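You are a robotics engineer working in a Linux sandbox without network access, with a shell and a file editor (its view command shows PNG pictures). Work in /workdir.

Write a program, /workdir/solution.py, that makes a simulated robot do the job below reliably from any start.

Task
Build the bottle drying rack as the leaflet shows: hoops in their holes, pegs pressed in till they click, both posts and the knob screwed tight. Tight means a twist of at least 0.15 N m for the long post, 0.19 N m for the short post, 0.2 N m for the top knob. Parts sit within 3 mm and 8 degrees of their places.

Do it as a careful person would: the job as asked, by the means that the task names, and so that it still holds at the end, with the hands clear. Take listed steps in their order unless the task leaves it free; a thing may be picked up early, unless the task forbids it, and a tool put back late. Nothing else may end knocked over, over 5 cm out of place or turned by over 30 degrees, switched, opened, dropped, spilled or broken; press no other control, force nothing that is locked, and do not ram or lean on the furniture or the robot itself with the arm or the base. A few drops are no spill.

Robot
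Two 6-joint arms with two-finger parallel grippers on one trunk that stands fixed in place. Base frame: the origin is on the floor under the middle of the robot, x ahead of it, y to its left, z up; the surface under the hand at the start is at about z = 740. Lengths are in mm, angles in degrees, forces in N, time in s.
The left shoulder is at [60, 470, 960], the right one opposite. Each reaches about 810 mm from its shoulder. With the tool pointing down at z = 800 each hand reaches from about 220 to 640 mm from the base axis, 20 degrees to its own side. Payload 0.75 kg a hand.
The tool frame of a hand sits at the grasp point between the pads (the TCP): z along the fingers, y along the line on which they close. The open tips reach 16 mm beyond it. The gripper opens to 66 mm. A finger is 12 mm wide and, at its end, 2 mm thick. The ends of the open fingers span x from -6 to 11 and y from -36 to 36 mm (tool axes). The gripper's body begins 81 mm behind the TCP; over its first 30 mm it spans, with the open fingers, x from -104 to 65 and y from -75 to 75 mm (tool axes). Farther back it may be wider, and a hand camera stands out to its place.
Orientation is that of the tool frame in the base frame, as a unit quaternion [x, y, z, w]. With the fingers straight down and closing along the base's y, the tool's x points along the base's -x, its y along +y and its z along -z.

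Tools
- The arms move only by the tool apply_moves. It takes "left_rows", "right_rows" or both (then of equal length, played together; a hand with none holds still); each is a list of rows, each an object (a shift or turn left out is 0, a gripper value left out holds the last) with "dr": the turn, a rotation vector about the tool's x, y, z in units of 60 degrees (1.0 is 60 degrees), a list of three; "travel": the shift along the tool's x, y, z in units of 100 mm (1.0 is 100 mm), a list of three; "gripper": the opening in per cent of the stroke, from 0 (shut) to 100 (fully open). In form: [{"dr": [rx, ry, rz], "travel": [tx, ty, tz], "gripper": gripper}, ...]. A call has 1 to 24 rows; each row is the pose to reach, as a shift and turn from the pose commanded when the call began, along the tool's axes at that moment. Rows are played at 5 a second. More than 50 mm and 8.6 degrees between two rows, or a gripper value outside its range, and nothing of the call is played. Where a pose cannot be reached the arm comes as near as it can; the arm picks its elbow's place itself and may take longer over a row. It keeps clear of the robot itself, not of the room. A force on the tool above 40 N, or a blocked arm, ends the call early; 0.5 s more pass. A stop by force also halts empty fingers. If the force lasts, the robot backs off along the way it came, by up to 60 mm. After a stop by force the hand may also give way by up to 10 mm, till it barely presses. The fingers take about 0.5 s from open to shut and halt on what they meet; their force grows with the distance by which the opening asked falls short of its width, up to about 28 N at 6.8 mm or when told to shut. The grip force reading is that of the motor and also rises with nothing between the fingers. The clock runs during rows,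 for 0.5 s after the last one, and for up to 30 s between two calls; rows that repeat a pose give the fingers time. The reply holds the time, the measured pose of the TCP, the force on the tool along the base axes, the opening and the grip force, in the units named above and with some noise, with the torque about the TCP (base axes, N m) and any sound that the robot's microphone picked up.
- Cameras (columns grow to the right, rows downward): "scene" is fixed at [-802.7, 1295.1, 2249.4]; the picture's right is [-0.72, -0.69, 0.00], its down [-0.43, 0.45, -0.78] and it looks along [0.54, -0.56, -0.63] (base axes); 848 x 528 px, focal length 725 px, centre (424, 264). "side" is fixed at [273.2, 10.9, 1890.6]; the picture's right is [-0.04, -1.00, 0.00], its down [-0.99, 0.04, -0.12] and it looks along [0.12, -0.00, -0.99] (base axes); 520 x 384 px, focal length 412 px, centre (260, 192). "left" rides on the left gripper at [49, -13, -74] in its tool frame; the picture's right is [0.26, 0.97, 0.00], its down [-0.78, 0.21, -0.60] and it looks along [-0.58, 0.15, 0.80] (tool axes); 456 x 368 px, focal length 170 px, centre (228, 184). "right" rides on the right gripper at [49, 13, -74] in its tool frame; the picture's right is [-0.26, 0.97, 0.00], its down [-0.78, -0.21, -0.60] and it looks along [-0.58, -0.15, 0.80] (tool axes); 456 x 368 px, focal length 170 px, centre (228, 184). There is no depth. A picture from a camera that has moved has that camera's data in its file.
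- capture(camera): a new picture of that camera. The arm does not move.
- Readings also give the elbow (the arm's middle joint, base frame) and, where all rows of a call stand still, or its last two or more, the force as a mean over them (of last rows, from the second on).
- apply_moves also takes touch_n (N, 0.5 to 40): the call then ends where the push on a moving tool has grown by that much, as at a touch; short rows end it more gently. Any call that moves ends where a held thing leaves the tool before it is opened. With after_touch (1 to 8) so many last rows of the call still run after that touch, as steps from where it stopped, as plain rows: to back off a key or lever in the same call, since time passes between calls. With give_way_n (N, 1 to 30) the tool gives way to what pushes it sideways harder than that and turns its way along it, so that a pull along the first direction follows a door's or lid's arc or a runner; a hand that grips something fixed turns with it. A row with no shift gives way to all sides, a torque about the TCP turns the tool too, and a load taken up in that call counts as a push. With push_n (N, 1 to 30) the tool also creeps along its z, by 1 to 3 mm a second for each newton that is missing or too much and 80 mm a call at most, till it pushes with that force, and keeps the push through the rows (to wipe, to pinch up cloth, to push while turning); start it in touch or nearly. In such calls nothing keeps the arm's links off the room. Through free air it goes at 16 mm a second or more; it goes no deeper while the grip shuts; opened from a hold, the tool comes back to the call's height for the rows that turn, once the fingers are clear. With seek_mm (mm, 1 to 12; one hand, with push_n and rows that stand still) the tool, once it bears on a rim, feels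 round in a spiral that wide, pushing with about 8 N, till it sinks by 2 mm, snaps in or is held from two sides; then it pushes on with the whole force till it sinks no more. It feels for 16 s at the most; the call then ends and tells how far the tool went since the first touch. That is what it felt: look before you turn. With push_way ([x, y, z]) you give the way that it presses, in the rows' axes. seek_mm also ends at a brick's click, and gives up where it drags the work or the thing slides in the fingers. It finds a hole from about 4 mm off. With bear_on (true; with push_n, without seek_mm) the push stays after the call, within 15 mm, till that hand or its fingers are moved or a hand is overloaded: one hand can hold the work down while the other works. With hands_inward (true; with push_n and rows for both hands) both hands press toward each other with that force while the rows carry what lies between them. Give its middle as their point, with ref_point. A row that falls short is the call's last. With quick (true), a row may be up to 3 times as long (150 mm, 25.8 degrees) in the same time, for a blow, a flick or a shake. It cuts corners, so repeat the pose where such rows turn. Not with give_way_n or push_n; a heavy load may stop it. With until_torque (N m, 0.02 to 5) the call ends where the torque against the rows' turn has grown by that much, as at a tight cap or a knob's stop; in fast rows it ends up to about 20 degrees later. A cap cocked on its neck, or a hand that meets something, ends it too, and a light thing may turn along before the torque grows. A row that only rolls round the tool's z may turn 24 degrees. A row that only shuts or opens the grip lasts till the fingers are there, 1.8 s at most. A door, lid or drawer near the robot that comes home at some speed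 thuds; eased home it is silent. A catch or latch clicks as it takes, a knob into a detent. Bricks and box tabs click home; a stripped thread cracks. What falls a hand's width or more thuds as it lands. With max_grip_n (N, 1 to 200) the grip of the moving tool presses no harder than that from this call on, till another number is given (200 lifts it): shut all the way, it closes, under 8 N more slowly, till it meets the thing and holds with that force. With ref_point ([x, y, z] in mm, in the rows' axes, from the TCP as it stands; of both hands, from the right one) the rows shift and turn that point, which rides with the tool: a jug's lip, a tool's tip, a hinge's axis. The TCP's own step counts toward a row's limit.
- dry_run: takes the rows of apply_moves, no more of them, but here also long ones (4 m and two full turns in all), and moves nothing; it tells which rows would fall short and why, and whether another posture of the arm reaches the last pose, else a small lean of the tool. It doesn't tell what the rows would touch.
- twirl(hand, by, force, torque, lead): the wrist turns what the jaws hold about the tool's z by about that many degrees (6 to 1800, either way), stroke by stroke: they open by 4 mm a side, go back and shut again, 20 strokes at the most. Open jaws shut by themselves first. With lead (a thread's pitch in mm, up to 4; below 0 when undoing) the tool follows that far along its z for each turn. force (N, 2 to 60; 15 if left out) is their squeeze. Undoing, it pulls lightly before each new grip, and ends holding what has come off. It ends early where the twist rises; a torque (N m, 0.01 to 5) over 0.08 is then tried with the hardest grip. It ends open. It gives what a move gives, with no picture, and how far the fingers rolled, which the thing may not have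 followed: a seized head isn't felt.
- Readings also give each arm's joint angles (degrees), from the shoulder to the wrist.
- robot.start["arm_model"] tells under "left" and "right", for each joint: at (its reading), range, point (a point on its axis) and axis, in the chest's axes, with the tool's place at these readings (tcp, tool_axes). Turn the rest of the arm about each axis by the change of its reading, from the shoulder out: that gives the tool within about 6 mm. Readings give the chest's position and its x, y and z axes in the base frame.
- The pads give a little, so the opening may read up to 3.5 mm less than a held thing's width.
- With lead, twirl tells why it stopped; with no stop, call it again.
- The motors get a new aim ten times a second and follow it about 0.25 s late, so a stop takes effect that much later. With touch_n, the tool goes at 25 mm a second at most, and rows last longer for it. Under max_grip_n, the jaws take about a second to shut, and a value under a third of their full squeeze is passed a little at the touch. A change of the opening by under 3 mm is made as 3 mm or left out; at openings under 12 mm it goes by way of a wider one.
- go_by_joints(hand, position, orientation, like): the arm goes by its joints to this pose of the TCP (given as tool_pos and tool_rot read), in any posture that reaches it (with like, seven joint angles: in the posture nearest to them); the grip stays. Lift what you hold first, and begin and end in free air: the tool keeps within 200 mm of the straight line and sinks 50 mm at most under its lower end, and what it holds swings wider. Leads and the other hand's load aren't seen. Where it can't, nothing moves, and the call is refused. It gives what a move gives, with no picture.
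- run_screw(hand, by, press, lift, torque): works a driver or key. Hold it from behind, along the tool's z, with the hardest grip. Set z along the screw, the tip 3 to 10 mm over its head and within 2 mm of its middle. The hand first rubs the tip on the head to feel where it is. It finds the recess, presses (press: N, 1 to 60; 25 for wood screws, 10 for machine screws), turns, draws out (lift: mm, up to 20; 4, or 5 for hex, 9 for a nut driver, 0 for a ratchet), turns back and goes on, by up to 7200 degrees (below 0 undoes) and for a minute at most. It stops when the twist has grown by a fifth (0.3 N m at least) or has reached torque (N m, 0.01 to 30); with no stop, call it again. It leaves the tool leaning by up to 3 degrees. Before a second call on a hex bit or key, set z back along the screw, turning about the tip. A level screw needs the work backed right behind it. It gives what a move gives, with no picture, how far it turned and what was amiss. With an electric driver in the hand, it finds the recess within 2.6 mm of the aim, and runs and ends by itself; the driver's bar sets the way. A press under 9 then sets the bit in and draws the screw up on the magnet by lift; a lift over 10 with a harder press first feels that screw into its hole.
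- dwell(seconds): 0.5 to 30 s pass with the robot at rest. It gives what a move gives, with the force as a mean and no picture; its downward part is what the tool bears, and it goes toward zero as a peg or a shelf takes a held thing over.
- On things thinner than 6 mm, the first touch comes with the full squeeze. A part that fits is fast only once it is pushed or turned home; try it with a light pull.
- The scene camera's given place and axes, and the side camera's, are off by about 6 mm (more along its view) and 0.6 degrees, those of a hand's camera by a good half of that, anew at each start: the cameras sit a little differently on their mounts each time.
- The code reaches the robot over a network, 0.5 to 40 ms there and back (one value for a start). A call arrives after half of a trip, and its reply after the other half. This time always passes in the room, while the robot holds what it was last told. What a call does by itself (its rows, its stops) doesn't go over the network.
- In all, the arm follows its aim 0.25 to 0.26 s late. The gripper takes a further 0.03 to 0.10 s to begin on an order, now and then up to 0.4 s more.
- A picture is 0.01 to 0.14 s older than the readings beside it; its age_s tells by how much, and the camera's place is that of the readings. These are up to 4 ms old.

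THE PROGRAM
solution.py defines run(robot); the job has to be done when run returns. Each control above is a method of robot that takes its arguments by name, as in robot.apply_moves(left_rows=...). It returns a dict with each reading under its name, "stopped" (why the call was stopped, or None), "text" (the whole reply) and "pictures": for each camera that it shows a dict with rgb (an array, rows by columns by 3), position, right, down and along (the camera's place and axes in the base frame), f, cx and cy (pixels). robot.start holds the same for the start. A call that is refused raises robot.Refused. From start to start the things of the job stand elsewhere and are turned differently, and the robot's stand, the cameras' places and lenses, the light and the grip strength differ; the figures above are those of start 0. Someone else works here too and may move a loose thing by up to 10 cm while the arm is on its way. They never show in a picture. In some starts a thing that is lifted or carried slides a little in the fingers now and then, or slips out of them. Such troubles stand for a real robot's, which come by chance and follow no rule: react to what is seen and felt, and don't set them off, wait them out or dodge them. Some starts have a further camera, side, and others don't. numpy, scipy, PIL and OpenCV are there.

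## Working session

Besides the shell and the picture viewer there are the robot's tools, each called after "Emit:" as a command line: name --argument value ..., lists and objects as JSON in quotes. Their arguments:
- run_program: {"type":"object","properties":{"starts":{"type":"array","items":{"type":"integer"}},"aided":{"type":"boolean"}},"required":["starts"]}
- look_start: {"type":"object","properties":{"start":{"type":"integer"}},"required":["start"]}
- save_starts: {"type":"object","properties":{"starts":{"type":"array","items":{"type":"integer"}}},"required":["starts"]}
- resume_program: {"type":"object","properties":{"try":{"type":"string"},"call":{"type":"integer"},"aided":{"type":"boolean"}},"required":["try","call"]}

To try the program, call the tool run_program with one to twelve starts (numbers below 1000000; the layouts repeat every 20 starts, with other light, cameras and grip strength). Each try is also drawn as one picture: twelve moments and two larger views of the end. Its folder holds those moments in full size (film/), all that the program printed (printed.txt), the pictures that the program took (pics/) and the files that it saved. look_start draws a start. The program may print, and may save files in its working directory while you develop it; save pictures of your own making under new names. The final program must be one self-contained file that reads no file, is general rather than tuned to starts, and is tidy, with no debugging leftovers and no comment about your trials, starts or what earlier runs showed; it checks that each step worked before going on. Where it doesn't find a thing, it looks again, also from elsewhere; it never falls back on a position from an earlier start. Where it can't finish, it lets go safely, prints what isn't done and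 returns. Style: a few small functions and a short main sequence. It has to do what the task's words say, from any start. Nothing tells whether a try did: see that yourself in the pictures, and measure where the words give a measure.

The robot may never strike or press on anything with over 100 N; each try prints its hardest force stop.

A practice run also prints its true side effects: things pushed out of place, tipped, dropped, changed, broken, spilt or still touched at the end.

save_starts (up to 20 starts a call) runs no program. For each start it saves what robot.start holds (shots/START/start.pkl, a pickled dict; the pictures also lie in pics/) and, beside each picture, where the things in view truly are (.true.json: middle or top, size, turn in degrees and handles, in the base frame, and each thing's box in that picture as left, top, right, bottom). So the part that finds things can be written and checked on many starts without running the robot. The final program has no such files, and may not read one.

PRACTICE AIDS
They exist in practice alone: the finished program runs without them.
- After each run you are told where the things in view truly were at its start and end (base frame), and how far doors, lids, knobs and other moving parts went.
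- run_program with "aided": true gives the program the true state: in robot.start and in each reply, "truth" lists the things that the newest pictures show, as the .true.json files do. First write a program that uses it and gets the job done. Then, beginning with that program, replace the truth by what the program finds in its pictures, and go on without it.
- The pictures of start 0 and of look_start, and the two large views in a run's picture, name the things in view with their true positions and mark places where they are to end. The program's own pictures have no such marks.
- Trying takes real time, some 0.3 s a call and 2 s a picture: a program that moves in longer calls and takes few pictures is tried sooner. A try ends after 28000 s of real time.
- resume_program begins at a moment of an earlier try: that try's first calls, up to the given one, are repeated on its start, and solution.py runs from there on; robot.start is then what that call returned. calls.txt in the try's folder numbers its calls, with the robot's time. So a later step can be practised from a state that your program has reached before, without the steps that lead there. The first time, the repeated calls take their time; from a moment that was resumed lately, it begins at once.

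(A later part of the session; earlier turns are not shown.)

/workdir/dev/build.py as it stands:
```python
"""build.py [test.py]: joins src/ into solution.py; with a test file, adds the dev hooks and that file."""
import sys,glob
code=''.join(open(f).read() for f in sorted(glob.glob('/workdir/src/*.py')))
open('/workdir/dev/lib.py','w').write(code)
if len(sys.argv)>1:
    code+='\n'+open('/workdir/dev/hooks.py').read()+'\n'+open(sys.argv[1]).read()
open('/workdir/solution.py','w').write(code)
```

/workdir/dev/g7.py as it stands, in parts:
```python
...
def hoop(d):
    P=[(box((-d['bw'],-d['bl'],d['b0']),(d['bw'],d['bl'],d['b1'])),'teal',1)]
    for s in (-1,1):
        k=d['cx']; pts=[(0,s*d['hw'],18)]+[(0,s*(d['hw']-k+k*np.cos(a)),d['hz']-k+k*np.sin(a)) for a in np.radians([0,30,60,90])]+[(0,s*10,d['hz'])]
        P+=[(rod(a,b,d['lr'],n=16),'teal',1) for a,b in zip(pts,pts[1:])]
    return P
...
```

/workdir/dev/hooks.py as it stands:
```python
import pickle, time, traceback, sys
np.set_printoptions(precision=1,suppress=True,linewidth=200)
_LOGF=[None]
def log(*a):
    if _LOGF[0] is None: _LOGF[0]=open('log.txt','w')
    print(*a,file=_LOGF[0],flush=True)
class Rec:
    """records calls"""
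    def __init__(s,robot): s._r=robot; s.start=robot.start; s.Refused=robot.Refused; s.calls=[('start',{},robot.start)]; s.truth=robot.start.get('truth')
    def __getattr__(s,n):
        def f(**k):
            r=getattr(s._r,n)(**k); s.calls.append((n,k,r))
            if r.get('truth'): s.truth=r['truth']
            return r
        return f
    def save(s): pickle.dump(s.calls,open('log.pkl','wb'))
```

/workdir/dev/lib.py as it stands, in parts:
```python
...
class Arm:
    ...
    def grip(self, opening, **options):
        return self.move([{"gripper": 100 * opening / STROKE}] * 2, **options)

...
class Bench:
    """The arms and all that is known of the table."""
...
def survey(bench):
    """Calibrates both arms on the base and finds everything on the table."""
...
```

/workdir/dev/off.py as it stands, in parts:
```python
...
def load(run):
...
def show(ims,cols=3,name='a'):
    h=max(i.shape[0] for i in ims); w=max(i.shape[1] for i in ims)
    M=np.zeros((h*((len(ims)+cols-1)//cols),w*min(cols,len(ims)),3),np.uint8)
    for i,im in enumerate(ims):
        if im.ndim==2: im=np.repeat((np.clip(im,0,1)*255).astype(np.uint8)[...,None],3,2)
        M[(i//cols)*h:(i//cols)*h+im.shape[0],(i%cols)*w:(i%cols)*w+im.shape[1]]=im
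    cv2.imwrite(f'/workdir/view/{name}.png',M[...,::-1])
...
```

```bash
cd /workdir && grep -v "^ g1\|^ g2\|^ at\|^ shut\|inhand" runs/012*/log.txt | cut -c1-330  | sed 's/\(0\.[0-9][0-9]\)[0-9]*/\1/g; s/  */ /g'
```

```text
 over {rack base: (0.88, 251), long post: (0.76, 104)} [-0. 0.3 0. ] [ 0.8 -0.5 0.7 -0.2 0.3 -0. ] err [ 0.4 3.6 41.7 -0.2 -0.2 0.3]
 over {rack base: (0.87, 265), long post: (0.75, 105)} [ 0.3 -0. 0. ] [ 0.8 -0.5 0.7 -0.3 0.3 -0.1] err [ 1.5 -1.1 20. -0.1 -0.1 -0.1]
 down t 112.5 p [416.5 -71.8 852. ] F [-1. -0.3 12.6] T [-0.2, 0.05, -0.03] open 24.4 [-0.6 -0.2 5.6 0.1 0.1 0.1]
fwd 156 t 114.8 p [416.8 -70.3 850.9] F [-1.9 -0.8 9.2] T [0.0, -0.08, 0.07] open 24.4 [ -1.1 1. 4.5 -0.2 1.2 -156. ]
[([416.0, -72.0, 822.0], 142.0, 0)] 149.32415476271342
back t 119.3 p [415.5 -73.7 840.4] F [-2.2 -2.3 0.3] T [0.02, -0.02, -0.01] open 35.5 [ -5.8 1.7 -5.9 1.8 -1. 142.8]
shut t 120.5 p [414.9 -73. 840.3] F [1.1 1.6 2.9] T [-0.11, 0.15, 0.01] open 24.8 [ -5.4 2.7 -6. 1.7 -1.2 143.3]
fwd 300 t 125.4 p [415.1 -76.3 838.6] F [-0.6 -1.1 8. ] T [-0.14, 0.22, 0.09] open 24.8 [ -9.3 -0.3 -7.7 -2. 2.1 -156.2]
[([414.0, -74.0, 820.0], -156.0, 0)] 149.19989393139272
back t 130.0 p [417.4 -75.3 838.4] F [-2.6 -1.3 -0.3] T [0.06, 0.0, -0.02] open 34.6 [ -5.6 -1.1 -7.9 1.3 -0.9 142.5]
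shut t 131.1 p [416.6 -74.1 838.3] F [-1.4 -1.8 -0.4] T [0.1, -0.02, -0.04] open 24.8 [ -5.1 0.6 -8. 1.5 -1.2 142.9]
fwd 299 t 135.2 p [416.7 -73. 837. ] F [-0.6 -1.4 0. ] T [0.09, 0.01, 0.05] open 24.8 [ -4.7 -0.2 -9.3 -1.2 1.6 -155.8]
[([416.0, -75.0, 818.0], -93.0, 0)] 148.97292827031845
back t 139.8 p [416. -75.1 835.6] F [-2. -2.5 0.4] T [0.03, -0.01, -0.06] open 34.6 [ -7. 0.3 -10.7 1.9 -0.8 142.8]
shut t 140.9 p [415.9 -74.7 835.5] F [0.1 0. 3.4] T [-0.16, 0.09, -0.07] open 24.8 [ -6.5 0.7 -10.8 1.9 -0.9 143.2]
fwd 303 t 146.0 p [416.3 -75.2 834.2] F [-1.1 -2.1 2.6] T [0.01, 0.12, 0.1] open 24.8 [ -7.5 -1. -12.1 -2. 1.7 -159.5]
[([416.0, -75.0, 817.0], -36.0, 0)] 152.60609522736084
0 lag 0.9 Tz 0.08 -39.0 32.2 []
1 lag 0.7 Tz 0.15 -43.0 33.1 []
2 lag 1.0 Tz 0.22 -47.0 33.1 []
3 lag 1.4 Tz 0.32 -51.0 32.6 []
4 lag 1.2 Tz 0.33 -55.0 32.9 []
5 lag 1.1 Tz 0.33 -59.0 32.9 []
6 lag 1.4 Tz 0.32 -62.0 32.7 []
7 lag 1.3 Tz 0.3 -62.0 32.8 []
8 lag 1.0 Tz 0.26 -62.0 33.1 []
9 lag 1.5 Tz 0.27 -62.0 33.0 []
10 lag 1.5 Tz 0.41 -62.0 32.9 []
11 lag 1.2 Tz 0.44 -62.0 32.6 []
12 lag 1.2 Tz 0.4 -62.0 32.6 []
13 lag 1.2 Tz 0.34 -62.0 33.1 []
14 lag 0.8 Tz 0.26 -62.0 33.2 []
15 lag 1.2 Tz 0.36 -62.0 33.3 []
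16 lag 1.6 Tz 0.48 -62.0 32.8 []
17 lag 1.1 Tz 0.38 -62.0 33.4 []
18 lag 1.4 Tz 0.37 -62.0 32.8 []
19 lag 0.6 Tz 0.21 -62.0 32.9 []
20 lag 0.8 Tz 0.24 -62.0 33.1 []
21 lag 0.9 Tz 0.4 -62.0 33.5 []
22 lag 1.3 Tz 0.46 -63.0 33.1 []
23 lag 1.2 Tz 0.37 -63.0 33.1 []
hoop 3 0
 over {rack base: (0.91, 371), hoop: (0.65, 52)} [-0.8 -5.2 -0.2] [ 0.9 -1.3 0.6 0.4 -0.6 -0.2] err [-5.4 -1.5 35.8 -0.6 0.5 0.5]
 over {rack base: (0.85, 382), hoop: (0.75, 44)} [ 0.1 -0.2 -0.1] [ 0.5 -1.1 0.9 0.2 -0.3 -0.2] err [ 0.1 -1.3 18.3 -0.1 0. 0.1]
 above t 221.2 p [332.5 -25. 844.7] F [ 1.2 -1.9 1.5] T [0.04, 0.04, 0.05] open 10.8 [-2.2 1.7 13.9 -0.1 0.2 0.1]
 seek t 225.2 p [332.9 -26. 827.9] F [-0.6 1. -0.2] T [-0.1, -0.03, -0.02] open 10.8 stopped in row 4 (left hand): it sank and bears again, or is held from two sides; the commanded pose is now the measured one ['the left tool went since the first touch: [-0.7, -0.2, -12.0]', 'stopped in row 4 (left hand): it sank and bears ag
[([331.0, -25.0, 795.0], 0)]
orange peg 2 0
 over {rack base: (0.96, 217), orange peg: (1.0, 30)} [-0. 0.9 0. ] [-0. -0.9 0.7 -0.4 0.8 0. ] err [ 0.9 -4.1 38.4 -0.8 -0.6 -0.4]
 over {rack base: (0.98, 205), orange peg: (0.93, 29)} [ 0.2 -0.2 -0. ] [-0.1 -0.9 0.8 -0.4 0.8 0. ] err [-2.1 -0.4 21.3 -0. 0.3 -0.2]
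 above t 247.4 p [344. 114.2 849.7] F [0.1 1.6 4.6] T [0.13, 0.02, 0.0] open 10.7 [ 1.2 2.2 14.3 0.1 -0.4 0.2]
 seek t 264.5 p [349. 109.7 846.3] F [ 3. -3.7 8.6] T [-0.09, 0.05, 0.01] open 10.9 ['the left tool went since the first touch: [4.9, -4.5, -3.1]'] [ 9.9 2.5 10.9 -0.2 -1.9 0. ]
[([373.0, 88.0, 769.0], 99)]
orange peg 4 25
 over {rack base: (0.89, 261), orange peg: (0.95, 69)} [ 0. 0.5 -0. ] [ 0.4 0.5 -0.5 0.2 -0.2 -0.1] err [-1.2 2.1 34.3 0.1 0.5 0.2]
 over {rack base: (0.86, 232), orange peg: (0.95, 64)} [ 0.6 0. -0. ] [ 0.3 0.5 -0.4 0.2 -0.1 -0.1] err [ 1. -2.2 20.3 0. 0.1 -0. ]
 above t 286.1 p [349.4 181.8 848.6] F [ 1. -2.6 -2. ] T [-0.04, 0.01, -0.06] open 10.9 [ 1.3 4. 14.2 -0.2 -0.2 -0.2]
 seek t 303.8 p [347. 180.5 843.9] F [-1.6 -0.3 11. ] T [0.14, 0.03, 0.01] open 10.9 ['the left tool went since the first touch: [-6.7, 1.6, -3.5]'] [ 2.9 0.8 9.5 -0.7 -2.4 -0.2]
[([373.0, 88.0, 769.0], 99)]
green peg 4 35
 over {rack base: (0.99, 139), green peg: (0.91, 125)} [-1.1 -0.1 -0. ] [ 1.5 -0.3 0.1 -0.1 0.1 0. ] err [ 0. 2.8 35.2 0.4 -0.1 -0.6]
 over {rack base: (1.0, 155), green peg: (0.87, 121)} [-0. -0. -0.] [ 1.6 -0.4 0.1 -0.1 0.3 0. ] err [-0.9 -0.8 20.6 0.2 0.3 0.1]
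 above t 325.8 p [437.4 110.8 903.1] F [ 1.5 -0.3 -1.4] T [-0.06, -0.03, 0.02] open 10.8 [-2.4 3.2 13.6 0. 0.5 0.4]
 seek t 344.1 p [439.4 110.4 899.9] F [ 1.1 -2.6 8.5] T [-0.1, 0.0, 0.04] open 10.8 ['the left tool went since the first touch: [-3.2, 4.3, -2.4]'] [ 7. 4.5 10.5 0.1 -2.9 -0.1]
[([380.0, 147.0, 775.0], 89)]
```

```bash
cd /workdir
grep -n "capture\|seek" runs/012*/calls.txt | tail -24 | cut -c1-70 | tr '\n' ';'; cat > dev/o11.py <<'E'
from off import *
C,A,P=load('012')
ims=[]
for p in P[-13:]:
    ims.append(cv2.resize(p.rgb[170:310,170:290].astype(np.uint8),None,fx=3,fy=3,interpolation=cv2.INTER_CUBIC))
print([p.n for p in P[-13:]])
show([ims[i] for i in (0,1,2,5,6,10,11)],4)
E
cd dev && python3 o11.py
```

```text
161:161 206.2 s capture;163:163 208.0 s capture;168:168 213.8 s capture;170:170 217.8 s capture;172:172 219.8 s capture;177:177 228.3 s capture;179:179 232.3 s capture;181:181 234.1 s capture;186:186 239.9 s capture;188:188 242.8 s capture;190:190 244.8 s capture;196:196 267.6 s capture;198:198 271.6 s capture;200:200 273.6 s capture;204:204 278.7 s capture;206:206 281.8 s capture;208:208 283.6 s capture;214:214 306.9 s capture;216:216 309.7 s capture;218:218 311.5 s capture;222:222 316.6 s capture;224:224 319.6 s capture;226:226 321.4 s capture;234:234 347.2 s capture;[196, 198, 200, 204, 206, 208, 214, 216, 218, 222, 224, 226, 234]
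```

View /workdir/view/a.png

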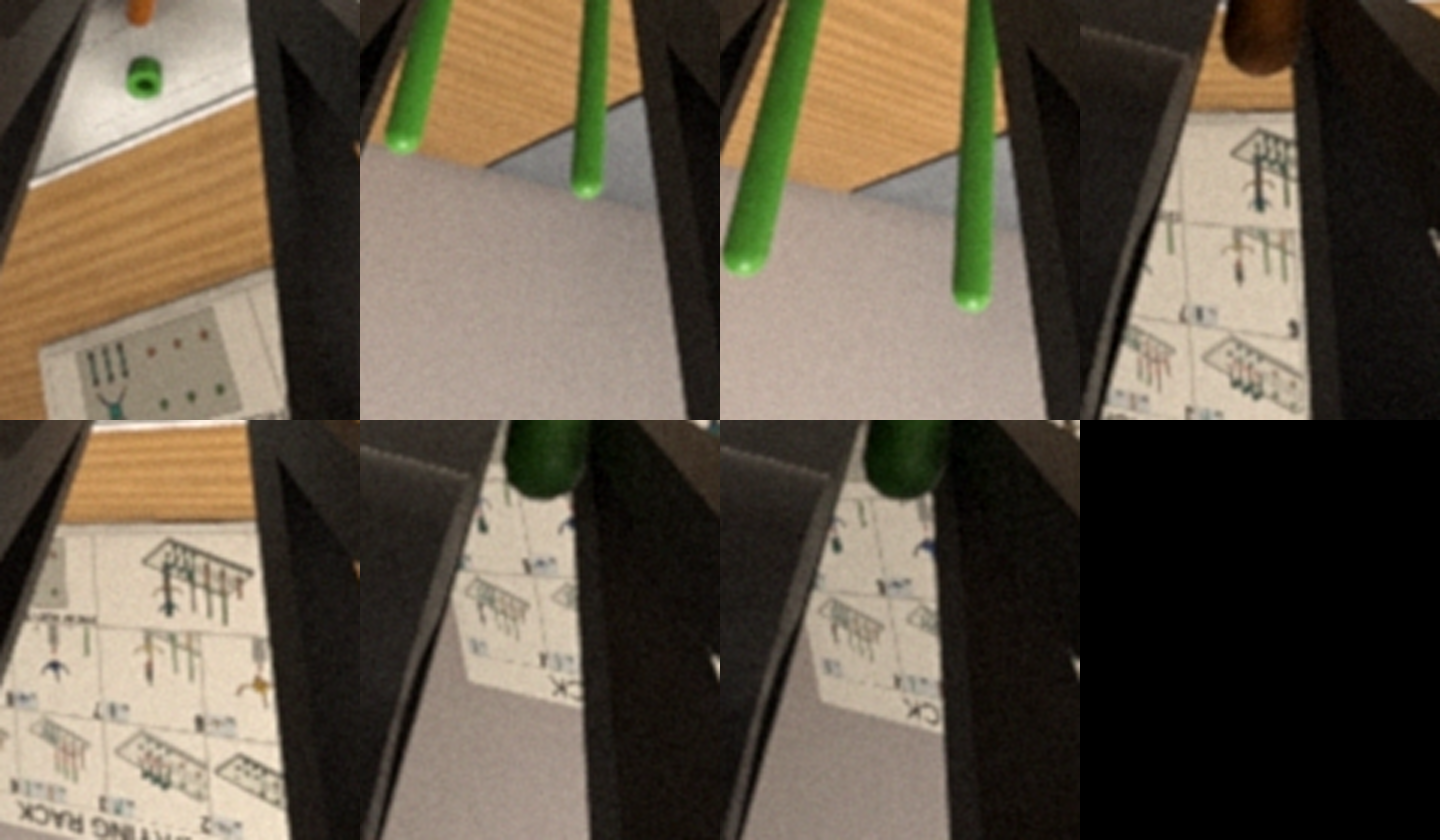

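```bash
cd /workdir/dev && cat > o11.py <<'E'
from off import *
C,A,P=load('012')
D={p.n:p for p in P}
ims=[cv2.resize(D[n].rgb[y:y+100,185:275].astype(np.uint8),None,fx=3.4,fy=3.4,interpolation=cv2.INTER_CUBIC) for n,y in ((172,70),(190,70),(196,100),(208,30),(226,0),(214,60))]
show(ims,3)
E
python3 o11.py
```

```text
(no output)
```

View /workdir/view/a.png

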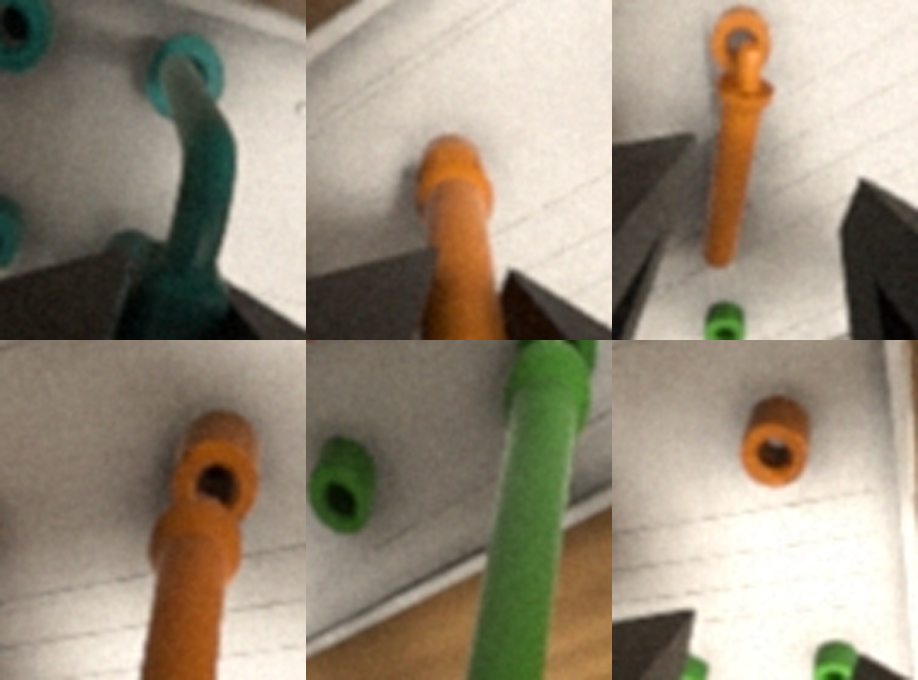

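```bash
cd /workdir
cat > dev/t_survey.py <<'E'
def run(robot):
    robot=Rec(robot); B=Bench(robot)
    try:
        survey(B); log([(p.name,round(float(p.quality),2)) for p in B.parts]); log(B.area)
        for a in (B.left,B.right): a.grip(0); a.grip(0); log(a.reply[a.name+'_gripper_force'])
    finally: robot.save()
E
python3 dev/build.py dev/t_survey.py
```

```text
(no output)
```

Emit:
run_program --starts '[1,9,10,11,12,13,14,15,16,17,18,19]' --aided true

```text
start 1: the program ran to its end; ended at 95 s after 51 calls; force stops 0; side effects: none; picture: runs/013_start1/film.png
truly, at the start (base frame, mm): rack base middle [565.0, 74.0, 755.0], turned -99.0 degrees; lid hoop middle [409.0, 486.0, 783.0], turned -85.0 degrees; lid hoop middle [415.0, 416.0, 783.0], turned -85.0 degrees; lid hoop middle [421.0, 347.0, 783.0], turned -85.0 degrees; yellow crown middle [467.0, -219.0, 761.0], turned 97.0 degrees; blue crown middle [455.0, -335.0, 761.0], turned -90.0 degrees; long green peg middle [574.0, 500.0, 817.0], turned -85.0 degrees; long green peg middle [579.0, 430.0, 817.0], turned -85.0 degrees; long green peg middle [585.0, 361.0, 817.0], turned -85.0 degrees; short orange peg middle [504.0, 494.0, 789.0], turned -85.0 degrees; short orange peg middle [510.0, 424.0, 789.0], turned -85.0 degrees; short orange peg middle [516.0, 355.0, 789.0], turned -85.0 degrees; long post middle [575.0, -195.0, 804.0], turned -90.0 degrees; short post middle [461.0, -446.0, 753.0], turned 126.0 degrees; top knob middle [536.0, -416.0, 756.0], turned -44.0 degrees; peg insert middle [485.0, 422.0, 749.0], turned -85.0 degrees
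truly, at the end (base frame, mm): rack base middle [565.0, 74.0, 755.0], turned -99.0 degrees; lid hoop middle [409.0, 486.0, 783.0], turned -85.0 degrees; lid hoop middle [415.0, 416.0, 783.0], turned -85.0 degrees; lid hoop middle [421.0, 347.0, 783.0], turned -85.0 degrees; yellow crown middle [467.0, -219.0, 761.0], turned 97.0 degrees; blue crown middle [455.0, -335.0, 761.0], turned -90.0 degrees; long green peg middle [574.0, 500.0, 817.0], turned -85.0 degrees; long green peg middle [579.0, 430.0, 817.0], turned -85.0 degrees; long green peg middle [585.0, 361.0, 817.0], turned -85.0 degrees; short orange peg middle [504.0, 494.0, 789.0], turned -85.0 degrees; short orange peg middle [510.0, 424.0, 789.0], turned -85.0 degrees; short orange peg middle [516.0, 355.0, 789.0], turned -85.0 degrees; long post middle [575.0, -195.0, 804.0], turned -90.0 degrees; short post middle [461.0, -446.0, 753.0], turned 126.0 degrees; top knob middle [536.0, -416.0, 756.0], turned -44.0 degrees; peg insert middle [485.0, 422.0, 749.0], turned -85.0 degrees

start 9: the program ran to its end; ended at 100 s after 51 calls; force stops 0; side effects: none; picture: runs/013_start9/film.png
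truly, at the start (base frame, mm): rack base middle [434.0, -87.0, 755.0], turned -94.0 degrees; lid hoop middle [377.0, 351.0, 783.0], turned -94.0 degrees; lid hoop middle [372.0, 281.0, 783.0], turned -94.0 degrees; lid hoop middle [367.0, 211.0, 783.0], turned -94.0 degrees; yellow crown middle [384.0, -366.0, 761.0], turned -89.0 degrees; blue crown middle [403.0, -474.0, 761.0], turned -88.0 degrees; long green peg middle [541.0, 339.0, 817.0], turned -94.0 degrees; long green peg middle [536.0, 269.0, 817.0], turned -94.0 degrees; long green peg middle [531.0, 200.0, 817.0], turned -94.0 degrees; short orange peg middle [472.0, 344.0, 789.0], turned -94.0 degrees; short orange peg middle [467.0, 274.0, 789.0], turned -94.0 degrees; short orange peg middle [462.0, 205.0, 789.0], turned -94.0 degrees; long post middle [523.0, -334.0, 804.0], turned -89.0 degrees; short post middle [461.0, -490.0, 758.0], turned 126.0 degrees; top knob middle [471.0, -611.0, 756.0], turned 138.0 degrees; peg insert middle [442.0, 276.0, 749.0], turned -94.0 degrees
truly, at the end (base frame, mm): rack base middle [434.0, -87.0, 755.0], turned -94.0 degrees; lid hoop middle [377.0, 351.0, 783.0], turned -94.0 degrees; lid hoop middle [372.0, 281.0, 783.0], turned -94.0 degrees; lid hoop middle [367.0, 211.0, 783.0], turned -94.0 degrees; yellow crown middle [384.0, -366.0, 761.0], turned -89.0 degrees; blue crown middle [403.0, -474.0, 761.0], turned -88.0 degrees; long green peg middle [541.0, 339.0, 817.0], turned -94.0 degrees; long green peg middle [536.0, 269.0, 817.0], turned -94.0 degrees; long green peg middle [531.0, 200.0, 817.0], turned -94.0 degrees; short orange peg middle [472.0, 344.0, 789.0], turned -94.0 degrees; short orange peg middle [467.0, 274.0, 789.0], turned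 -94.0 degrees; short orange peg middle [462.0, 205.0, 789.0], turned -94.0 degrees; long post middle [523.0, -334.0, 804.0], turned -89.0 degrees; short post middle [461.0, -490.0, 758.0], turned 126.0 degrees; top knob middle [471.0, -611.0, 756.0], turned 138.0 degrees; tree insert middle [439.0, -410.0, 744.0], turned -89.0 degrees

start 10: the program ran to its end; ended at 96 s after 51 calls; force stops 0; side effects: none; picture: runs/013_start10/film.png
truly, at the start (base frame, mm): rack base middle [434.0, -30.0, 755.0], turned -93.0 degrees; lid hoop middle [344.0, 426.0, 783.0], turned -106.0 degrees; lid hoop middle [324.0, 359.0, 783.0], turned -106.0 degrees; lid hoop middle [304.0, 292.0, 783.0], turned -106.0 degrees; yellow crown middle [342.0, -305.0, 761.0], turned -177.0 degrees; blue crown middle [384.0, -432.0, 761.0], turned 4.0 degrees; long green peg middle [502.0, 380.0, 817.0], turned -106.0 degrees; long green peg middle [482.0, 312.0, 817.0], turned -106.0 degrees; long green peg middle [463.0, 245.0, 817.0], turned -106.0 degrees; short orange peg middle [435.0, 399.0, 789.0], turned -106.0 degrees; short orange peg middle [415.0, 332.0, 789.0], turned -106.0 degrees; short orange peg middle [395.0, 265.0, 789.0], turned -106.0 degrees; long post middle [475.0, -295.0, 804.0], turned -90.0 degrees; short post middle [639.0, -252.0, 753.0], turned -125.0 degrees; top knob middle [425.0, -562.0, 756.0], turned 138.0 degrees; peg insert middle [391.0, 339.0, 749.0], turned -106.0 degrees
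truly, at the end (base frame, mm): rack base middle [434.0, -30.0, 755.0], turned -93.0 degrees; lid hoop middle [344.0, 426.0, 783.0], turned -106.0 degrees; lid hoop middle [324.0, 359.0, 783.0], turned -106.0 degrees; lid hoop middle [304.0, 292.0, 783.0], turned -106.0 degrees; yellow crown middle [342.0, -305.0, 761.0], turned -177.0 degrees; blue crown middle [384.0, -432.0, 761.0], turned 4.0 degrees; long green peg middle [502.0, 380.0, 817.0], turned -106.0 degrees; long green peg middle [482.0, 312.0, 817.0], turned -106.0 degrees; long green peg middle [463.0, 245.0, 817.0], turned -106.0 degrees; short orange peg middle [435.0, 399.0, 789.0], turned -106.0 degrees; short orange peg middle [415.0, 332.0, 789.0], turned -106.0 degrees; short orange peg middle [395.0, 265.0, 789.0], turned -106.0 degrees; long post middle [475.0, -295.0, 804.0], turned -90.0 degrees; short post middle [639.0, -252.0, 753.0], turned -125.0 degrees; top knob middle [425.0, -562.0, 756.0], turned 138.0 degrees; tree insert middle [390.0, -370.0, 744.0], turned -90.0 degrees

start 11: the program ran to its end; ended at 99 s after 51 calls; force stops 0; side effects: none; picture: runs/013_start11/film.png
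truly, at the start (base frame, mm): rack base middle [407.0, 87.0, 755.0], turned -88.0 degrees; lid hoop middle [295.0, 482.0, 783.0], turned -91.0 degrees; lid hoop middle [294.0, 412.0, 783.0], turned -91.0 degrees; lid hoop middle [293.0, 342.0, 783.0], turned -91.0 degrees; yellow crown middle [344.0, -204.0, 761.0], turned 69.0 degrees; blue crown middle [382.0, -326.0, 761.0], turned 161.0 degrees; long green peg middle [460.0, 480.0, 817.0], turned -91.0 degrees; long green peg middle [459.0, 410.0, 817.0], turned -91.0 degrees; long green peg middle [458.0, 340.0, 817.0], turned -91.0 degrees; short orange peg middle [390.0, 481.0, 789.0], turned -91.0 degrees; short orange peg middle [389.0, 411.0, 789.0], turned -91.0 degrees; short orange peg middle [388.0, 341.0, 789.0], turned -91.0 degrees; long post middle [475.0, -195.0, 804.0], turned -90.0 degrees; short post middle [563.0, -27.0, 753.0], turned -108.0 degrees; top knob middle [393.0, -461.0, 756.0], turned 123.0 degrees; peg insert middle [364.0, 411.0, 749.0], turned -91.0 degrees
truly, at the end (base frame, mm): rack base middle [407.0, 87.0, 755.0], turned -88.0 degrees; lid hoop middle [295.0, 482.0, 783.0], turned -91.0 degrees; lid hoop middle [294.0, 412.0, 783.0], turned -91.0 degrees; lid hoop middle [293.0, 342.0, 783.0], turned -91.0 degrees; yellow crown middle [344.0, -204.0, 761.0], turned 69.0 degrees; blue crown middle [382.0, -326.0, 761.0], turned 161.0 degrees; long green peg middle [460.0, 480.0, 817.0], turned -91.0 degrees; long green peg middle [459.0, 410.0, 817.0], turned -91.0 degrees; long green peg middle [458.0, 340.0, 817.0], turned -91.0 degrees; short orange peg middle [390.0, 481.0, 789.0], turned -91.0 degrees; short orange peg middle [389.0, 411.0, 789.0], turned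 -91.0 degrees; short orange peg middle [388.0, 341.0, 789.0], turned -91.0 degrees; long post middle [475.0, -195.0, 804.0], turned -90.0 degrees; short post middle [563.0, -27.0, 753.0], turned -108.0 degrees; top knob middle [393.0, -461.0, 756.0], turned 123.0 degrees; peg insert middle [364.0, 411.0, 749.0], turned -91.0 degrees

start 12: the program ran to its end; ended at 100 s after 51 calls; force stops 0; side effects: none; picture: runs/013_start12/film.png
truly, at the start (base frame, mm): rack base middle [450.0, -40.0, 755.0], turned -86.0 degrees; lid hoop middle [315.0, 402.0, 783.0], turned -95.0 degrees; lid hoop middle [309.0, 332.0, 783.0], turned -95.0 degrees; lid hoop middle [302.0, 262.0, 783.0], turned -95.0 degrees; yellow crown middle [335.0, -325.0, 761.0], turned -90.0 degrees; blue crown middle [355.0, -435.0, 761.0], turned -90.0 degrees; long green peg middle [479.0, 386.0, 817.0], turned -95.0 degrees; long green peg middle [473.0, 317.0, 817.0], turned -95.0 degrees; long green peg middle [467.0, 247.0, 817.0], turned -95.0 degrees; short orange peg middle [410.0, 393.0, 789.0], turned -95.0 degrees; short orange peg middle [403.0, 323.0, 789.0], turned -95.0 degrees; short orange peg middle [397.0, 253.0, 789.0], turned -95.0 degrees; long post middle [475.0, -295.0, 804.0], turned -90.0 degrees; short post middle [292.0, -27.0, 753.0], turned -145.0 degrees; top knob middle [351.0, -525.0, 756.0], turned 52.0 degrees; peg insert middle [378.0, 325.0, 749.0], turned -95.0 degrees
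truly, at the end (base frame, mm): rack base middle [450.0, -40.0, 755.0], turned -86.0 degrees; lid hoop middle [315.0, 402.0, 783.0], turned -95.0 degrees; lid hoop middle [309.0, 332.0, 783.0], turned -95.0 degrees; lid hoop middle [302.0, 262.0, 783.0], turned -95.0 degrees; yellow crown middle [335.0, -325.0, 761.0], turned -90.0 degrees; blue crown middle [355.0, -435.0, 761.0], turned -90.0 degrees; long green peg middle [479.0, 386.0, 817.0], turned -95.0 degrees; long green peg middle [473.0, 317.0, 817.0], turned -95.0 degrees; long green peg middle [467.0, 247.0, 817.0], turned -95.0 degrees; short orange peg middle [410.0, 393.0, 789.0], turned -95.0 degrees; short orange peg middle [403.0, 323.0, 789.0], turned -95.0 degrees; short orange peg middle [397.0, 253.0, 789.0], turned -95.0 degrees; long post middle [475.0, -295.0, 804.0], turned -90.0 degrees; short post middle [292.0, -27.0, 753.0], turned -145.0 degrees; top knob middle [351.0, -525.0, 756.0], turned 52.0 degrees; tree insert middle [390.0, -370.0, 744.0], turned -90.0 degrees

start 13: the program ran to its end; ended at 98 s after 51 calls; force stops 0; side effects: none; picture: runs/013_start13/film.png
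truly, at the start (base frame, mm): rack base middle [390.0, -33.0, 755.0], turned -78.0 degrees; lid hoop middle [323.0, 378.0, 783.0], turned -89.0 degrees; lid hoop middle [324.0, 308.0, 783.0], turned -89.0 degrees; lid hoop middle [326.0, 238.0, 783.0], turned -89.0 degrees; yellow crown middle [390.0, -313.0, 761.0], turned 28.0 degrees; blue crown middle [355.0, -435.0, 761.0], turned -90.0 degrees; long green peg middle [488.0, 382.0, 817.0], turned -89.0 degrees; long green peg middle [489.0, 312.0, 817.0], turned -89.0 degrees; long green peg middle [491.0, 242.0, 817.0], turned -89.0 degrees; short orange peg middle [418.0, 380.0, 789.0], turned -89.0 degrees; short orange peg middle [419.0, 310.0, 789.0], turned -89.0 degrees; short orange peg middle [421.0, 240.0, 789.0], turned -89.0 degrees; long post middle [475.0, -295.0, 804.0], turned -90.0 degrees; short post middle [353.0, -567.0, 753.0], turned -6.0 degrees; top knob middle [475.0, -445.0, 761.0], turned -90.0 degrees; peg insert middle [394.0, 310.0, 749.0], turned -89.0 degrees
truly, at the end (base frame, mm): rack base middle [390.0, -33.0, 755.0], turned -78.0 degrees; lid hoop middle [323.0, 378.0, 783.0], turned -89.0 degrees; lid hoop middle [324.0, 308.0, 783.0], turned -89.0 degrees; lid hoop middle [326.0, 238.0, 783.0], turned -89.0 degrees; yellow crown middle [390.0, -313.0, 761.0], turned 28.0 degrees; blue crown middle [355.0, -435.0, 761.0], turned -90.0 degrees; long green peg middle [488.0, 382.0, 817.0], turned -89.0 degrees; long green peg middle [489.0, 312.0, 817.0], turned -89.0 degrees; long green peg middle [491.0, 242.0, 817.0], turned -89.0 degrees; short orange peg middle [418.0, 380.0, 789.0], turned -89.0 degrees; short orange peg middle [419.0, 310.0, 789.0], turned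 -89.0 degrees; short orange peg middle [421.0, 240.0, 789.0], turned -89.0 degrees; long post middle [475.0, -295.0, 804.0], turned -90.0 degrees; short post middle [353.0, -567.0, 753.0], turned -6.0 degrees; top knob middle [475.0, -445.0, 761.0], turned -90.0 degrees; tree insert middle [390.0, -370.0, 744.0], turned -90.0 degrees

start 14: the program ran to its end; ended at 99 s after 53 calls; force stops 0; side effects: none; picture: runs/013_start14/film.png
truly, at the start (base frame, mm): rack base middle [506.0, 23.0, 755.0], turned -94.0 degrees; lid hoop middle [404.0, 458.0, 783.0], turned -92.0 degrees; lid hoop middle [402.0, 388.0, 783.0], turned -92.0 degrees; lid hoop middle [401.0, 318.0, 783.0], turned -92.0 degrees; yellow crown middle [464.0, -257.0, 761.0], turned 176.0 degrees; blue crown middle [491.0, -377.0, 761.0], turned -164.0 degrees; long green peg middle [569.0, 454.0, 817.0], turned -92.0 degrees; long green peg middle [567.0, 384.0, 817.0], turned -92.0 degrees; long green peg middle [566.0, 314.0, 817.0], turned -92.0 degrees; short orange peg middle [499.0, 456.0, 789.0], turned -92.0 degrees; short orange peg middle [497.0, 386.0, 789.0], turned -92.0 degrees; short orange peg middle [496.0, 316.0, 789.0], turned -92.0 degrees; long post middle [575.0, -245.0, 804.0], turned -90.0 degrees; short post middle [708.0, -183.0, 753.0], turned 27.0 degrees; top knob middle [533.0, -495.0, 756.0], turned -102.0 degrees; peg insert middle [472.0, 386.0, 749.0], turned -92.0 degrees
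truly, at the end (base frame, mm): rack base middle [506.0, 23.0, 755.0], turned -94.0 degrees; lid hoop middle [404.0, 458.0, 783.0], turned -92.0 degrees; lid hoop middle [402.0, 388.0, 783.0], turned -92.0 degrees; lid hoop middle [401.0, 318.0, 783.0], turned -92.0 degrees; yellow crown middle [464.0, -257.0, 761.0], turned 176.0 degrees; blue crown middle [491.0, -377.0, 761.0], turned -164.0 degrees; long green peg middle [569.0, 454.0, 817.0], turned -92.0 degrees; long green peg middle [567.0, 384.0, 817.0], turned -92.0 degrees; long green peg middle [566.0, 314.0, 817.0], turned -92.0 degrees; short orange peg middle [499.0, 456.0, 789.0], turned -92.0 degrees; short orange peg middle [497.0, 386.0, 789.0], turned -92.0 degrees; short orange peg middle [496.0, 316.0, 789.0], turned -92.0 degrees; long post middle [575.0, -245.0, 804.0], turned -90.0 degrees; short post middle [708.0, -183.0, 753.0], turned 27.0 degrees; top knob middle [533.0, -495.0, 756.0], turned -102.0 degrees; peg insert middle [472.0, 386.0, 749.0], turned -92.0 degrees

start 15: the program ran to its end; ended at 97 s after 51 calls; force stops 0; side effects: none; picture: runs/013_start15/film.png
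truly, at the start (base frame, mm): rack base middle [419.0, 21.0, 755.0], turned -71.0 degrees; lid hoop middle [351.0, 426.0, 783.0], turned -88.0 degrees; lid hoop middle [353.0, 356.0, 783.0], turned -88.0 degrees; lid hoop middle [355.0, 286.0, 783.0], turned -88.0 degrees; yellow crown middle [385.0, -275.0, 761.0], turned -90.0 degrees; blue crown middle [452.0, -375.0, 761.0], turned -153.0 degrees; long green peg middle [516.0, 431.0, 817.0], turned -88.0 degrees; long green peg middle [518.0, 361.0, 817.0], turned -88.0 degrees; long green peg middle [520.0, 291.0, 817.0], turned -88.0 degrees; short orange peg middle [446.0, 429.0, 789.0], turned -88.0 degrees; short orange peg middle [448.0, 359.0, 789.0], turned -88.0 degrees; short orange peg middle [450.0, 289.0, 789.0], turned -88.0 degrees; long post middle [525.0, -245.0, 804.0], turned -90.0 degrees; short post middle [480.0, -250.0, 758.0], turned -138.0 degrees; top knob middle [361.0, -407.0, 761.0], turned -102.0 degrees; peg insert middle [423.0, 358.0, 749.0], turned -88.0 degrees
truly, at the end (base frame, mm): rack base middle [419.0, 21.0, 755.0], turned -71.0 degrees; lid hoop middle [351.0, 426.0, 783.0], turned -88.0 degrees; lid hoop middle [353.0, 356.0, 783.0], turned -88.0 degrees; lid hoop middle [355.0, 286.0, 783.0], turned -88.0 degrees; yellow crown middle [385.0, -275.0, 761.0], turned -90.0 degrees; blue crown middle [452.0, -375.0, 761.0], turned -153.0 degrees; long green peg middle [516.0, 431.0, 817.0], turned -88.0 degrees; long green peg middle [518.0, 361.0, 817.0], turned -88.0 degrees; long green peg middle [520.0, 291.0, 817.0], turned -88.0 degrees; short orange peg middle [446.0, 429.0, 789.0], turned -88.0 degrees; short orange peg middle [448.0, 359.0, 789.0],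 turned -88.0 degrees; short orange peg middle [450.0, 289.0, 789.0], turned -88.0 degrees; long post middle [525.0, -245.0, 804.0], turned -90.0 degrees; short post middle [480.0, -250.0, 758.0], turned -138.0 degrees; top knob middle [361.0, -407.0, 761.0], turned -102.0 degrees; peg insert middle [423.0, 358.0, 749.0], turned -88.0 degrees

start 16: the program ran to its end; ended at 97 s after 51 calls; force stops 0; side effects: none; picture: runs/013_start16/film.png
truly, at the start (base frame, mm): rack base middle [506.0, -49.0, 755.0], turned -94.0 degrees; lid hoop middle [421.0, 401.0, 783.0], turned -104.0 degrees; lid hoop middle [404.0, 333.0, 783.0], turned -104.0 degrees; lid hoop middle [388.0, 265.0, 783.0], turned -104.0 degrees; yellow crown middle [483.0, -331.0, 761.0], turned 171.0 degrees; blue crown middle [455.0, -435.0, 761.0], turned -90.0 degrees; long green peg middle [582.0, 361.0, 817.0], turned -104.0 degrees; long green peg middle [565.0, 293.0, 817.0], turned -104.0 degrees; long green peg middle [548.0, 225.0, 817.0], turned -104.0 degrees; short orange peg middle [514.0, 378.0, 789.0], turned -104.0 degrees; short orange peg middle [497.0, 310.0, 789.0], turned -104.0 degrees; short orange peg middle [480.0, 242.0, 789.0], turned -104.0 degrees; long post middle [575.0, -295.0, 804.0], turned -90.0 degrees; short post middle [575.0, -370.0, 784.0], turned -90.0 degrees; top knob middle [658.0, -109.0, 756.0], turned -148.0 degrees; peg insert middle [472.0, 316.0, 749.0], turned -104.0 degrees
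truly, at the end (base frame, mm): rack base middle [506.0, -49.0, 755.0], turned -94.0 degrees; lid hoop middle [421.0, 401.0, 783.0], turned -104.0 degrees; lid hoop middle [404.0, 333.0, 783.0], turned -104.0 degrees; lid hoop middle [388.0, 265.0, 783.0], turned -104.0 degrees; yellow crown middle [483.0, -331.0, 761.0], turned 171.0 degrees; blue crown middle [455.0, -435.0, 761.0], turned -90.0 degrees; long green peg middle [582.0, 361.0, 817.0], turned -104.0 degrees; long green peg middle [565.0, 293.0, 817.0], turned -104.0 degrees; long green peg middle [548.0, 225.0, 817.0], turned -104.0 degrees; short orange peg middle [514.0, 378.0, 789.0], turned -104.0 degrees; short orange peg middle [497.0, 310.0, 789.0], turned -104.0 degrees; short orange peg middle [480.0, 242.0, 789.0], turned -104.0 degrees; long post middle [575.0, -295.0, 804.0], turned -90.0 degrees; short post middle [575.0, -370.0, 784.0], turned -90.0 degrees; top knob middle [658.0, -109.0, 756.0], turned -148.0 degrees; tree insert middle [490.0, -370.0, 744.0], turned -90.0 degrees

start 17: the program ran to its end; ended at 100 s after 51 calls; force stops 0; side effects: none; picture: runs/013_start17/film.png
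truly, at the start (base frame, mm): rack base middle [450.0, -71.0, 755.0], turned -81.0 degrees; lid hoop middle [302.0, 338.0, 783.0], turned -89.0 degrees; lid hoop middle [303.0, 268.0, 783.0], turned -89.0 degrees; lid hoop middle [304.0, 198.0, 783.0], turned -89.0 degrees; yellow crown middle [385.0, -381.0, 761.0], turned -13.0 degrees; blue crown middle [346.0, -484.0, 761.0], turned -91.0 degrees; long green peg middle [467.0, 340.0, 817.0], turned -89.0 degrees; long green peg middle [468.0, 270.0, 817.0], turned -89.0 degrees; long green peg middle [469.0, 200.0, 817.0], turned -89.0 degrees; short orange peg middle [397.0, 339.0, 789.0], turned -89.0 degrees; short orange peg middle [398.0, 269.0, 789.0], turned -89.0 degrees; short orange peg middle [399.0, 199.0, 789.0], turned -89.0 degrees; long post middle [470.0, -347.0, 804.0], turned -91.0 degrees; short post middle [345.0, -342.0, 758.0], turned -176.0 degrees; top knob middle [466.0, -497.0, 761.0], turned -91.0 degrees; peg insert middle [373.0, 269.0, 749.0], turned -89.0 degrees
truly, at the end (base frame, mm): rack base middle [450.0, -71.0, 755.0], turned -81.0 degrees; lid hoop middle [302.0, 338.0, 783.0], turned -89.0 degrees; lid hoop middle [303.0, 268.0, 783.0], turned -89.0 degrees; lid hoop middle [304.0, 198.0, 783.0], turned -89.0 degrees; yellow crown middle [385.0, -381.0, 761.0], turned -13.0 degrees; blue crown middle [346.0, -484.0, 761.0], turned -91.0 degrees; long green peg middle [467.0, 340.0, 817.0], turned -89.0 degrees; long green peg middle [468.0, 270.0, 817.0], turned -89.0 degrees; long green peg middle [469.0, 200.0, 817.0], turned -89.0 degrees; short orange peg middle [397.0, 339.0, 789.0], turned -89.0 degrees; short orange peg middle [398.0, 269.0, 789.0],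 turned -89.0 degrees; short orange peg middle [399.0, 199.0, 789.0], turned -89.0 degrees; long post middle [470.0, -347.0, 804.0], turned -91.0 degrees; short post middle [345.0, -342.0, 758.0], turned -176.0 degrees; top knob middle [466.0, -497.0, 761.0], turned -91.0 degrees; tree insert middle [383.0, -420.0, 744.0], turned -91.0 degrees

start 18: the program ran to its end; ended at 97 s after 51 calls; force stops 0; side effects: none; picture: runs/013_start18/film.png
truly, at the start (base frame, mm): rack base middle [436.0, 30.0, 755.0], turned -87.0 degrees; lid hoop middle [323.0, 428.0, 783.0], turned -88.0 degrees; lid hoop middle [326.0, 358.0, 783.0], turned -88.0 degrees; lid hoop middle [328.0, 288.0, 783.0], turned -88.0 degrees; yellow crown middle [392.0, -279.0, 761.0], turned -89.0 degrees; blue crown middle [352.0, -369.0, 761.0], turned -91.0 degrees; long green peg middle [488.0, 434.0, 817.0], turned -88.0 degrees; long green peg middle [491.0, 364.0, 817.0], turned -88.0 degrees; long green peg middle [493.0, 294.0, 817.0], turned -88.0 degrees; short orange peg middle [418.0, 431.0, 789.0], turned -88.0 degrees; short orange peg middle [421.0, 361.0, 789.0], turned -88.0 degrees; short orange peg middle [423.0, 291.0, 789.0], turned -88.0 degrees; long post middle [473.0, -230.0, 804.0], turned -91.0 degrees; short post middle [406.0, -465.0, 753.0], turned -163.0 degrees; top knob middle [340.0, -486.0, 756.0], turned -23.0 degrees; peg insert middle [396.0, 360.0, 749.0], turned -88.0 degrees
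truly, at the end (base frame, mm): rack base middle [436.0, 30.0, 755.0], turned -87.0 degrees; lid hoop middle [323.0, 428.0, 783.0], turned -88.0 degrees; lid hoop middle [326.0, 358.0, 783.0], turned -88.0 degrees; lid hoop middle [328.0, 288.0, 783.0], turned -88.0 degrees; yellow crown middle [392.0, -279.0, 761.0], turned -89.0 degrees; blue crown middle [352.0, -369.0, 761.0], turned -91.0 degrees; long green peg middle [488.0, 434.0, 817.0], turned -88.0 degrees; long green peg middle [491.0, 364.0, 817.0], turned -88.0 degrees; long green peg middle [493.0, 294.0, 817.0], turned -88.0 degrees; short orange peg middle [418.0, 431.0, 789.0], turned -88.0 degrees; short orange peg middle [421.0, 361.0, 789.0], turned -88.0 degrees; short orange peg middle [423.0, 291.0, 789.0], turned -88.0 degrees; long post middle [473.0, -230.0, 804.0], turned -91.0 degrees; short post middle [406.0, -465.0, 753.0], turned -163.0 degrees; top knob middle [340.0, -486.0, 756.0], turned -23.0 degrees; peg insert middle [396.0, 360.0, 749.0], turned -88.0 degrees

start 19: the program ran to its end; ended at 100 s after 53 calls; force stops 0; side effects: none; picture: runs/013_start19/film.png
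truly, at the start (base frame, mm): rack base middle [467.0, -32.0, 755.0], turned -71.0 degrees; lid hoop middle [344.0, 385.0, 783.0], turned -86.0 degrees; lid hoop middle [349.0, 315.0, 783.0], turned -86.0 degrees; lid hoop middle [355.0, 246.0, 783.0], turned -86.0 degrees; yellow crown middle [410.0, -304.0, 761.0], turned -120.0 degrees; blue crown middle [434.0, -426.0, 761.0], turned 77.0 degrees; long green peg middle [509.0, 397.0, 817.0], turned -86.0 degrees; long green peg middle [514.0, 327.0, 817.0], turned -86.0 degrees; long green peg middle [519.0, 258.0, 817.0], turned -86.0 degrees; short orange peg middle [439.0, 392.0, 789.0], turned -86.0 degrees; short orange peg middle [444.0, 322.0, 789.0], turned -86.0 degrees; short orange peg middle [449.0, 252.0, 789.0], turned -86.0 degrees; long post middle [525.0, -295.0, 804.0], turned -90.0 degrees; short post middle [525.0, -370.0, 784.0], turned -90.0 degrees; top knob middle [459.0, -548.0, 756.0], turned 124.0 degrees; peg insert middle [419.0, 320.0, 749.0], turned -86.0 degrees
truly, at the end (base frame, mm): rack base middle [467.0, -32.0, 755.0], turned -71.0 degrees; lid hoop middle [344.0, 385.0, 783.0], turned -86.0 degrees; lid hoop middle [349.0, 315.0, 783.0], turned -86.0 degrees; lid hoop middle [355.0, 246.0, 783.0], turned -86.0 degrees; yellow crown middle [410.0, -304.0, 761.0], turned -120.0 degrees; blue crown middle [434.0, -426.0, 761.0], turned 77.0 degrees; long green peg middle [509.0, 397.0, 817.0], turned -86.0 degrees; long green peg middle [514.0, 327.0, 817.0], turned -86.0 degrees; long green peg middle [519.0, 258.0, 817.0], turned -86.0 degrees; short orange peg middle [439.0, 392.0, 789.0], turned -86.0 degrees; short orange peg middle [444.0, 322.0, 789.0], turned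 -86.0 degrees; short orange peg middle [449.0, 252.0, 789.0], turned -86.0 degrees; long post middle [525.0, -295.0, 804.0], turned -90.0 degrees; short post middle [525.0, -370.0, 784.0], turned -90.0 degrees; top knob middle [459.0, -548.0, 756.0], turned 124.0 degrees; tree insert middle [440.0, -370.0, 744.0], turned -90.0 degrees
```

```bash
cd /workdir && for d in runs/013*; do echo -n "$d "; sed "s/np.float64//g; s/('[a-z ]*', //g; s/[()]//g" $d/log.txt | tr '\n' ' '; tail -1 $d/printed.txt; echo; done
```

```text
runs/013_start1 [0.7, 0.7, 0.58, 0.92, 0.91, 0.89, 0.94, 0.92, 0.87, 0.72, 0.39, 0.93, 0.79, 0.8] 284.0, 796.0, -540.0, 656.0 23.4 22.7 
runs/013_start10 [0.78, 0.76, 0.71, 0.89, 0.78, 0.91, 0.9, 0.85, 0.93, 0.82, 0.72, 0.98, 0.82, 0.67] 196.0, 796.0, -632.0, 564.0 24.8 23.4 
runs/013_start11 [0.75, 0.74, 0.74, 0.86, 0.8, 0.91, 0.93, 0.92, 0.91, 0.73, 0.7, 0.98, 0.66, 0.75] 192.0, 796.0, -532.0, 660.0 22.6 22.5 
runs/013_start12 [0.78, 0.74, 0.74, 0.88, 0.88, 0.86, 0.96, 0.94, 0.94, 0.83, 0.55, 0.9, 0.39, 0.78] 184.0, 796.0, -744.0, 572.0 23.7 23.1 
runs/013_start13 [0.74, 0.72, 0.76, 0.95, 0.91, 0.85, 0.96, 0.96, 0.93, 0.8, 0.72, 0.96, 0.77, 0.78] 184.0, 796.0, -648.0, 560.0 25.5 25.6 
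runs/013_start14 [0.76, 0.75, 0.65, 0.97, 0.9, 0.92, 0.96, 0.95, 0.94, 0.73, 0.68, 0.96, 0.72, 0.79] 288.0, 796.0, -596.0, 600.0 23.5 23.4 
runs/013_start15 [0.73, 0.73, 0.68, 0.89, 0.88, 0.88, 0.96, 0.95, 0.94, 0.79, 0.62, 0.94, 0.71, 0.8] 240.0, 796.0, -584.0, 616.0 15.7 17.2 
runs/013_start16 [0.81, 0.79, 0.79, 0.92, 0.92, 0.9, 0.98, 0.97, 0.92, 0.81, 0.78, 0.93, 0.7, 0.71] 288.0, 796.0, -632.0, 564.0 17.6 16.9 
runs/013_start17 [0.77, 0.71, 0.69, 0.97, 0.91, 0.88, 0.97, 0.95, 0.91, 0.81, 0.71, 0.95, 0.85, 0.8] 188.0, 796.0, -696.0, 508.0 25.1 25.8 
runs/013_start18 [0.75, 0.7, 0.62, 0.9, 0.81, 0.81, 0.94, 0.93, 0.9, 0.75, 0.74, 0.96, 0.72, 0.75] 196.0, 796.0, -584.0, 616.0 20.6 20.7 
runs/013_start19 [0.76, 0.71, 0.71, 0.95, 0.9, 0.85, 0.95, 0.93, 0.92, 0.74, 0.67, 0.88, 0.71, 0.65] 240.0, 796.0, -628.0, 560.0 24.5 23.8 
runs/013_start9 [0.84, 0.8, 0.76, 0.95, 0.89, 0.79, 0.96, 0.96, 0.93, 0.82, 0.72, 0.94, 0.77, 0.85] 240.0, 796.0, -684.0, 520.0 26.0 25.3 
```

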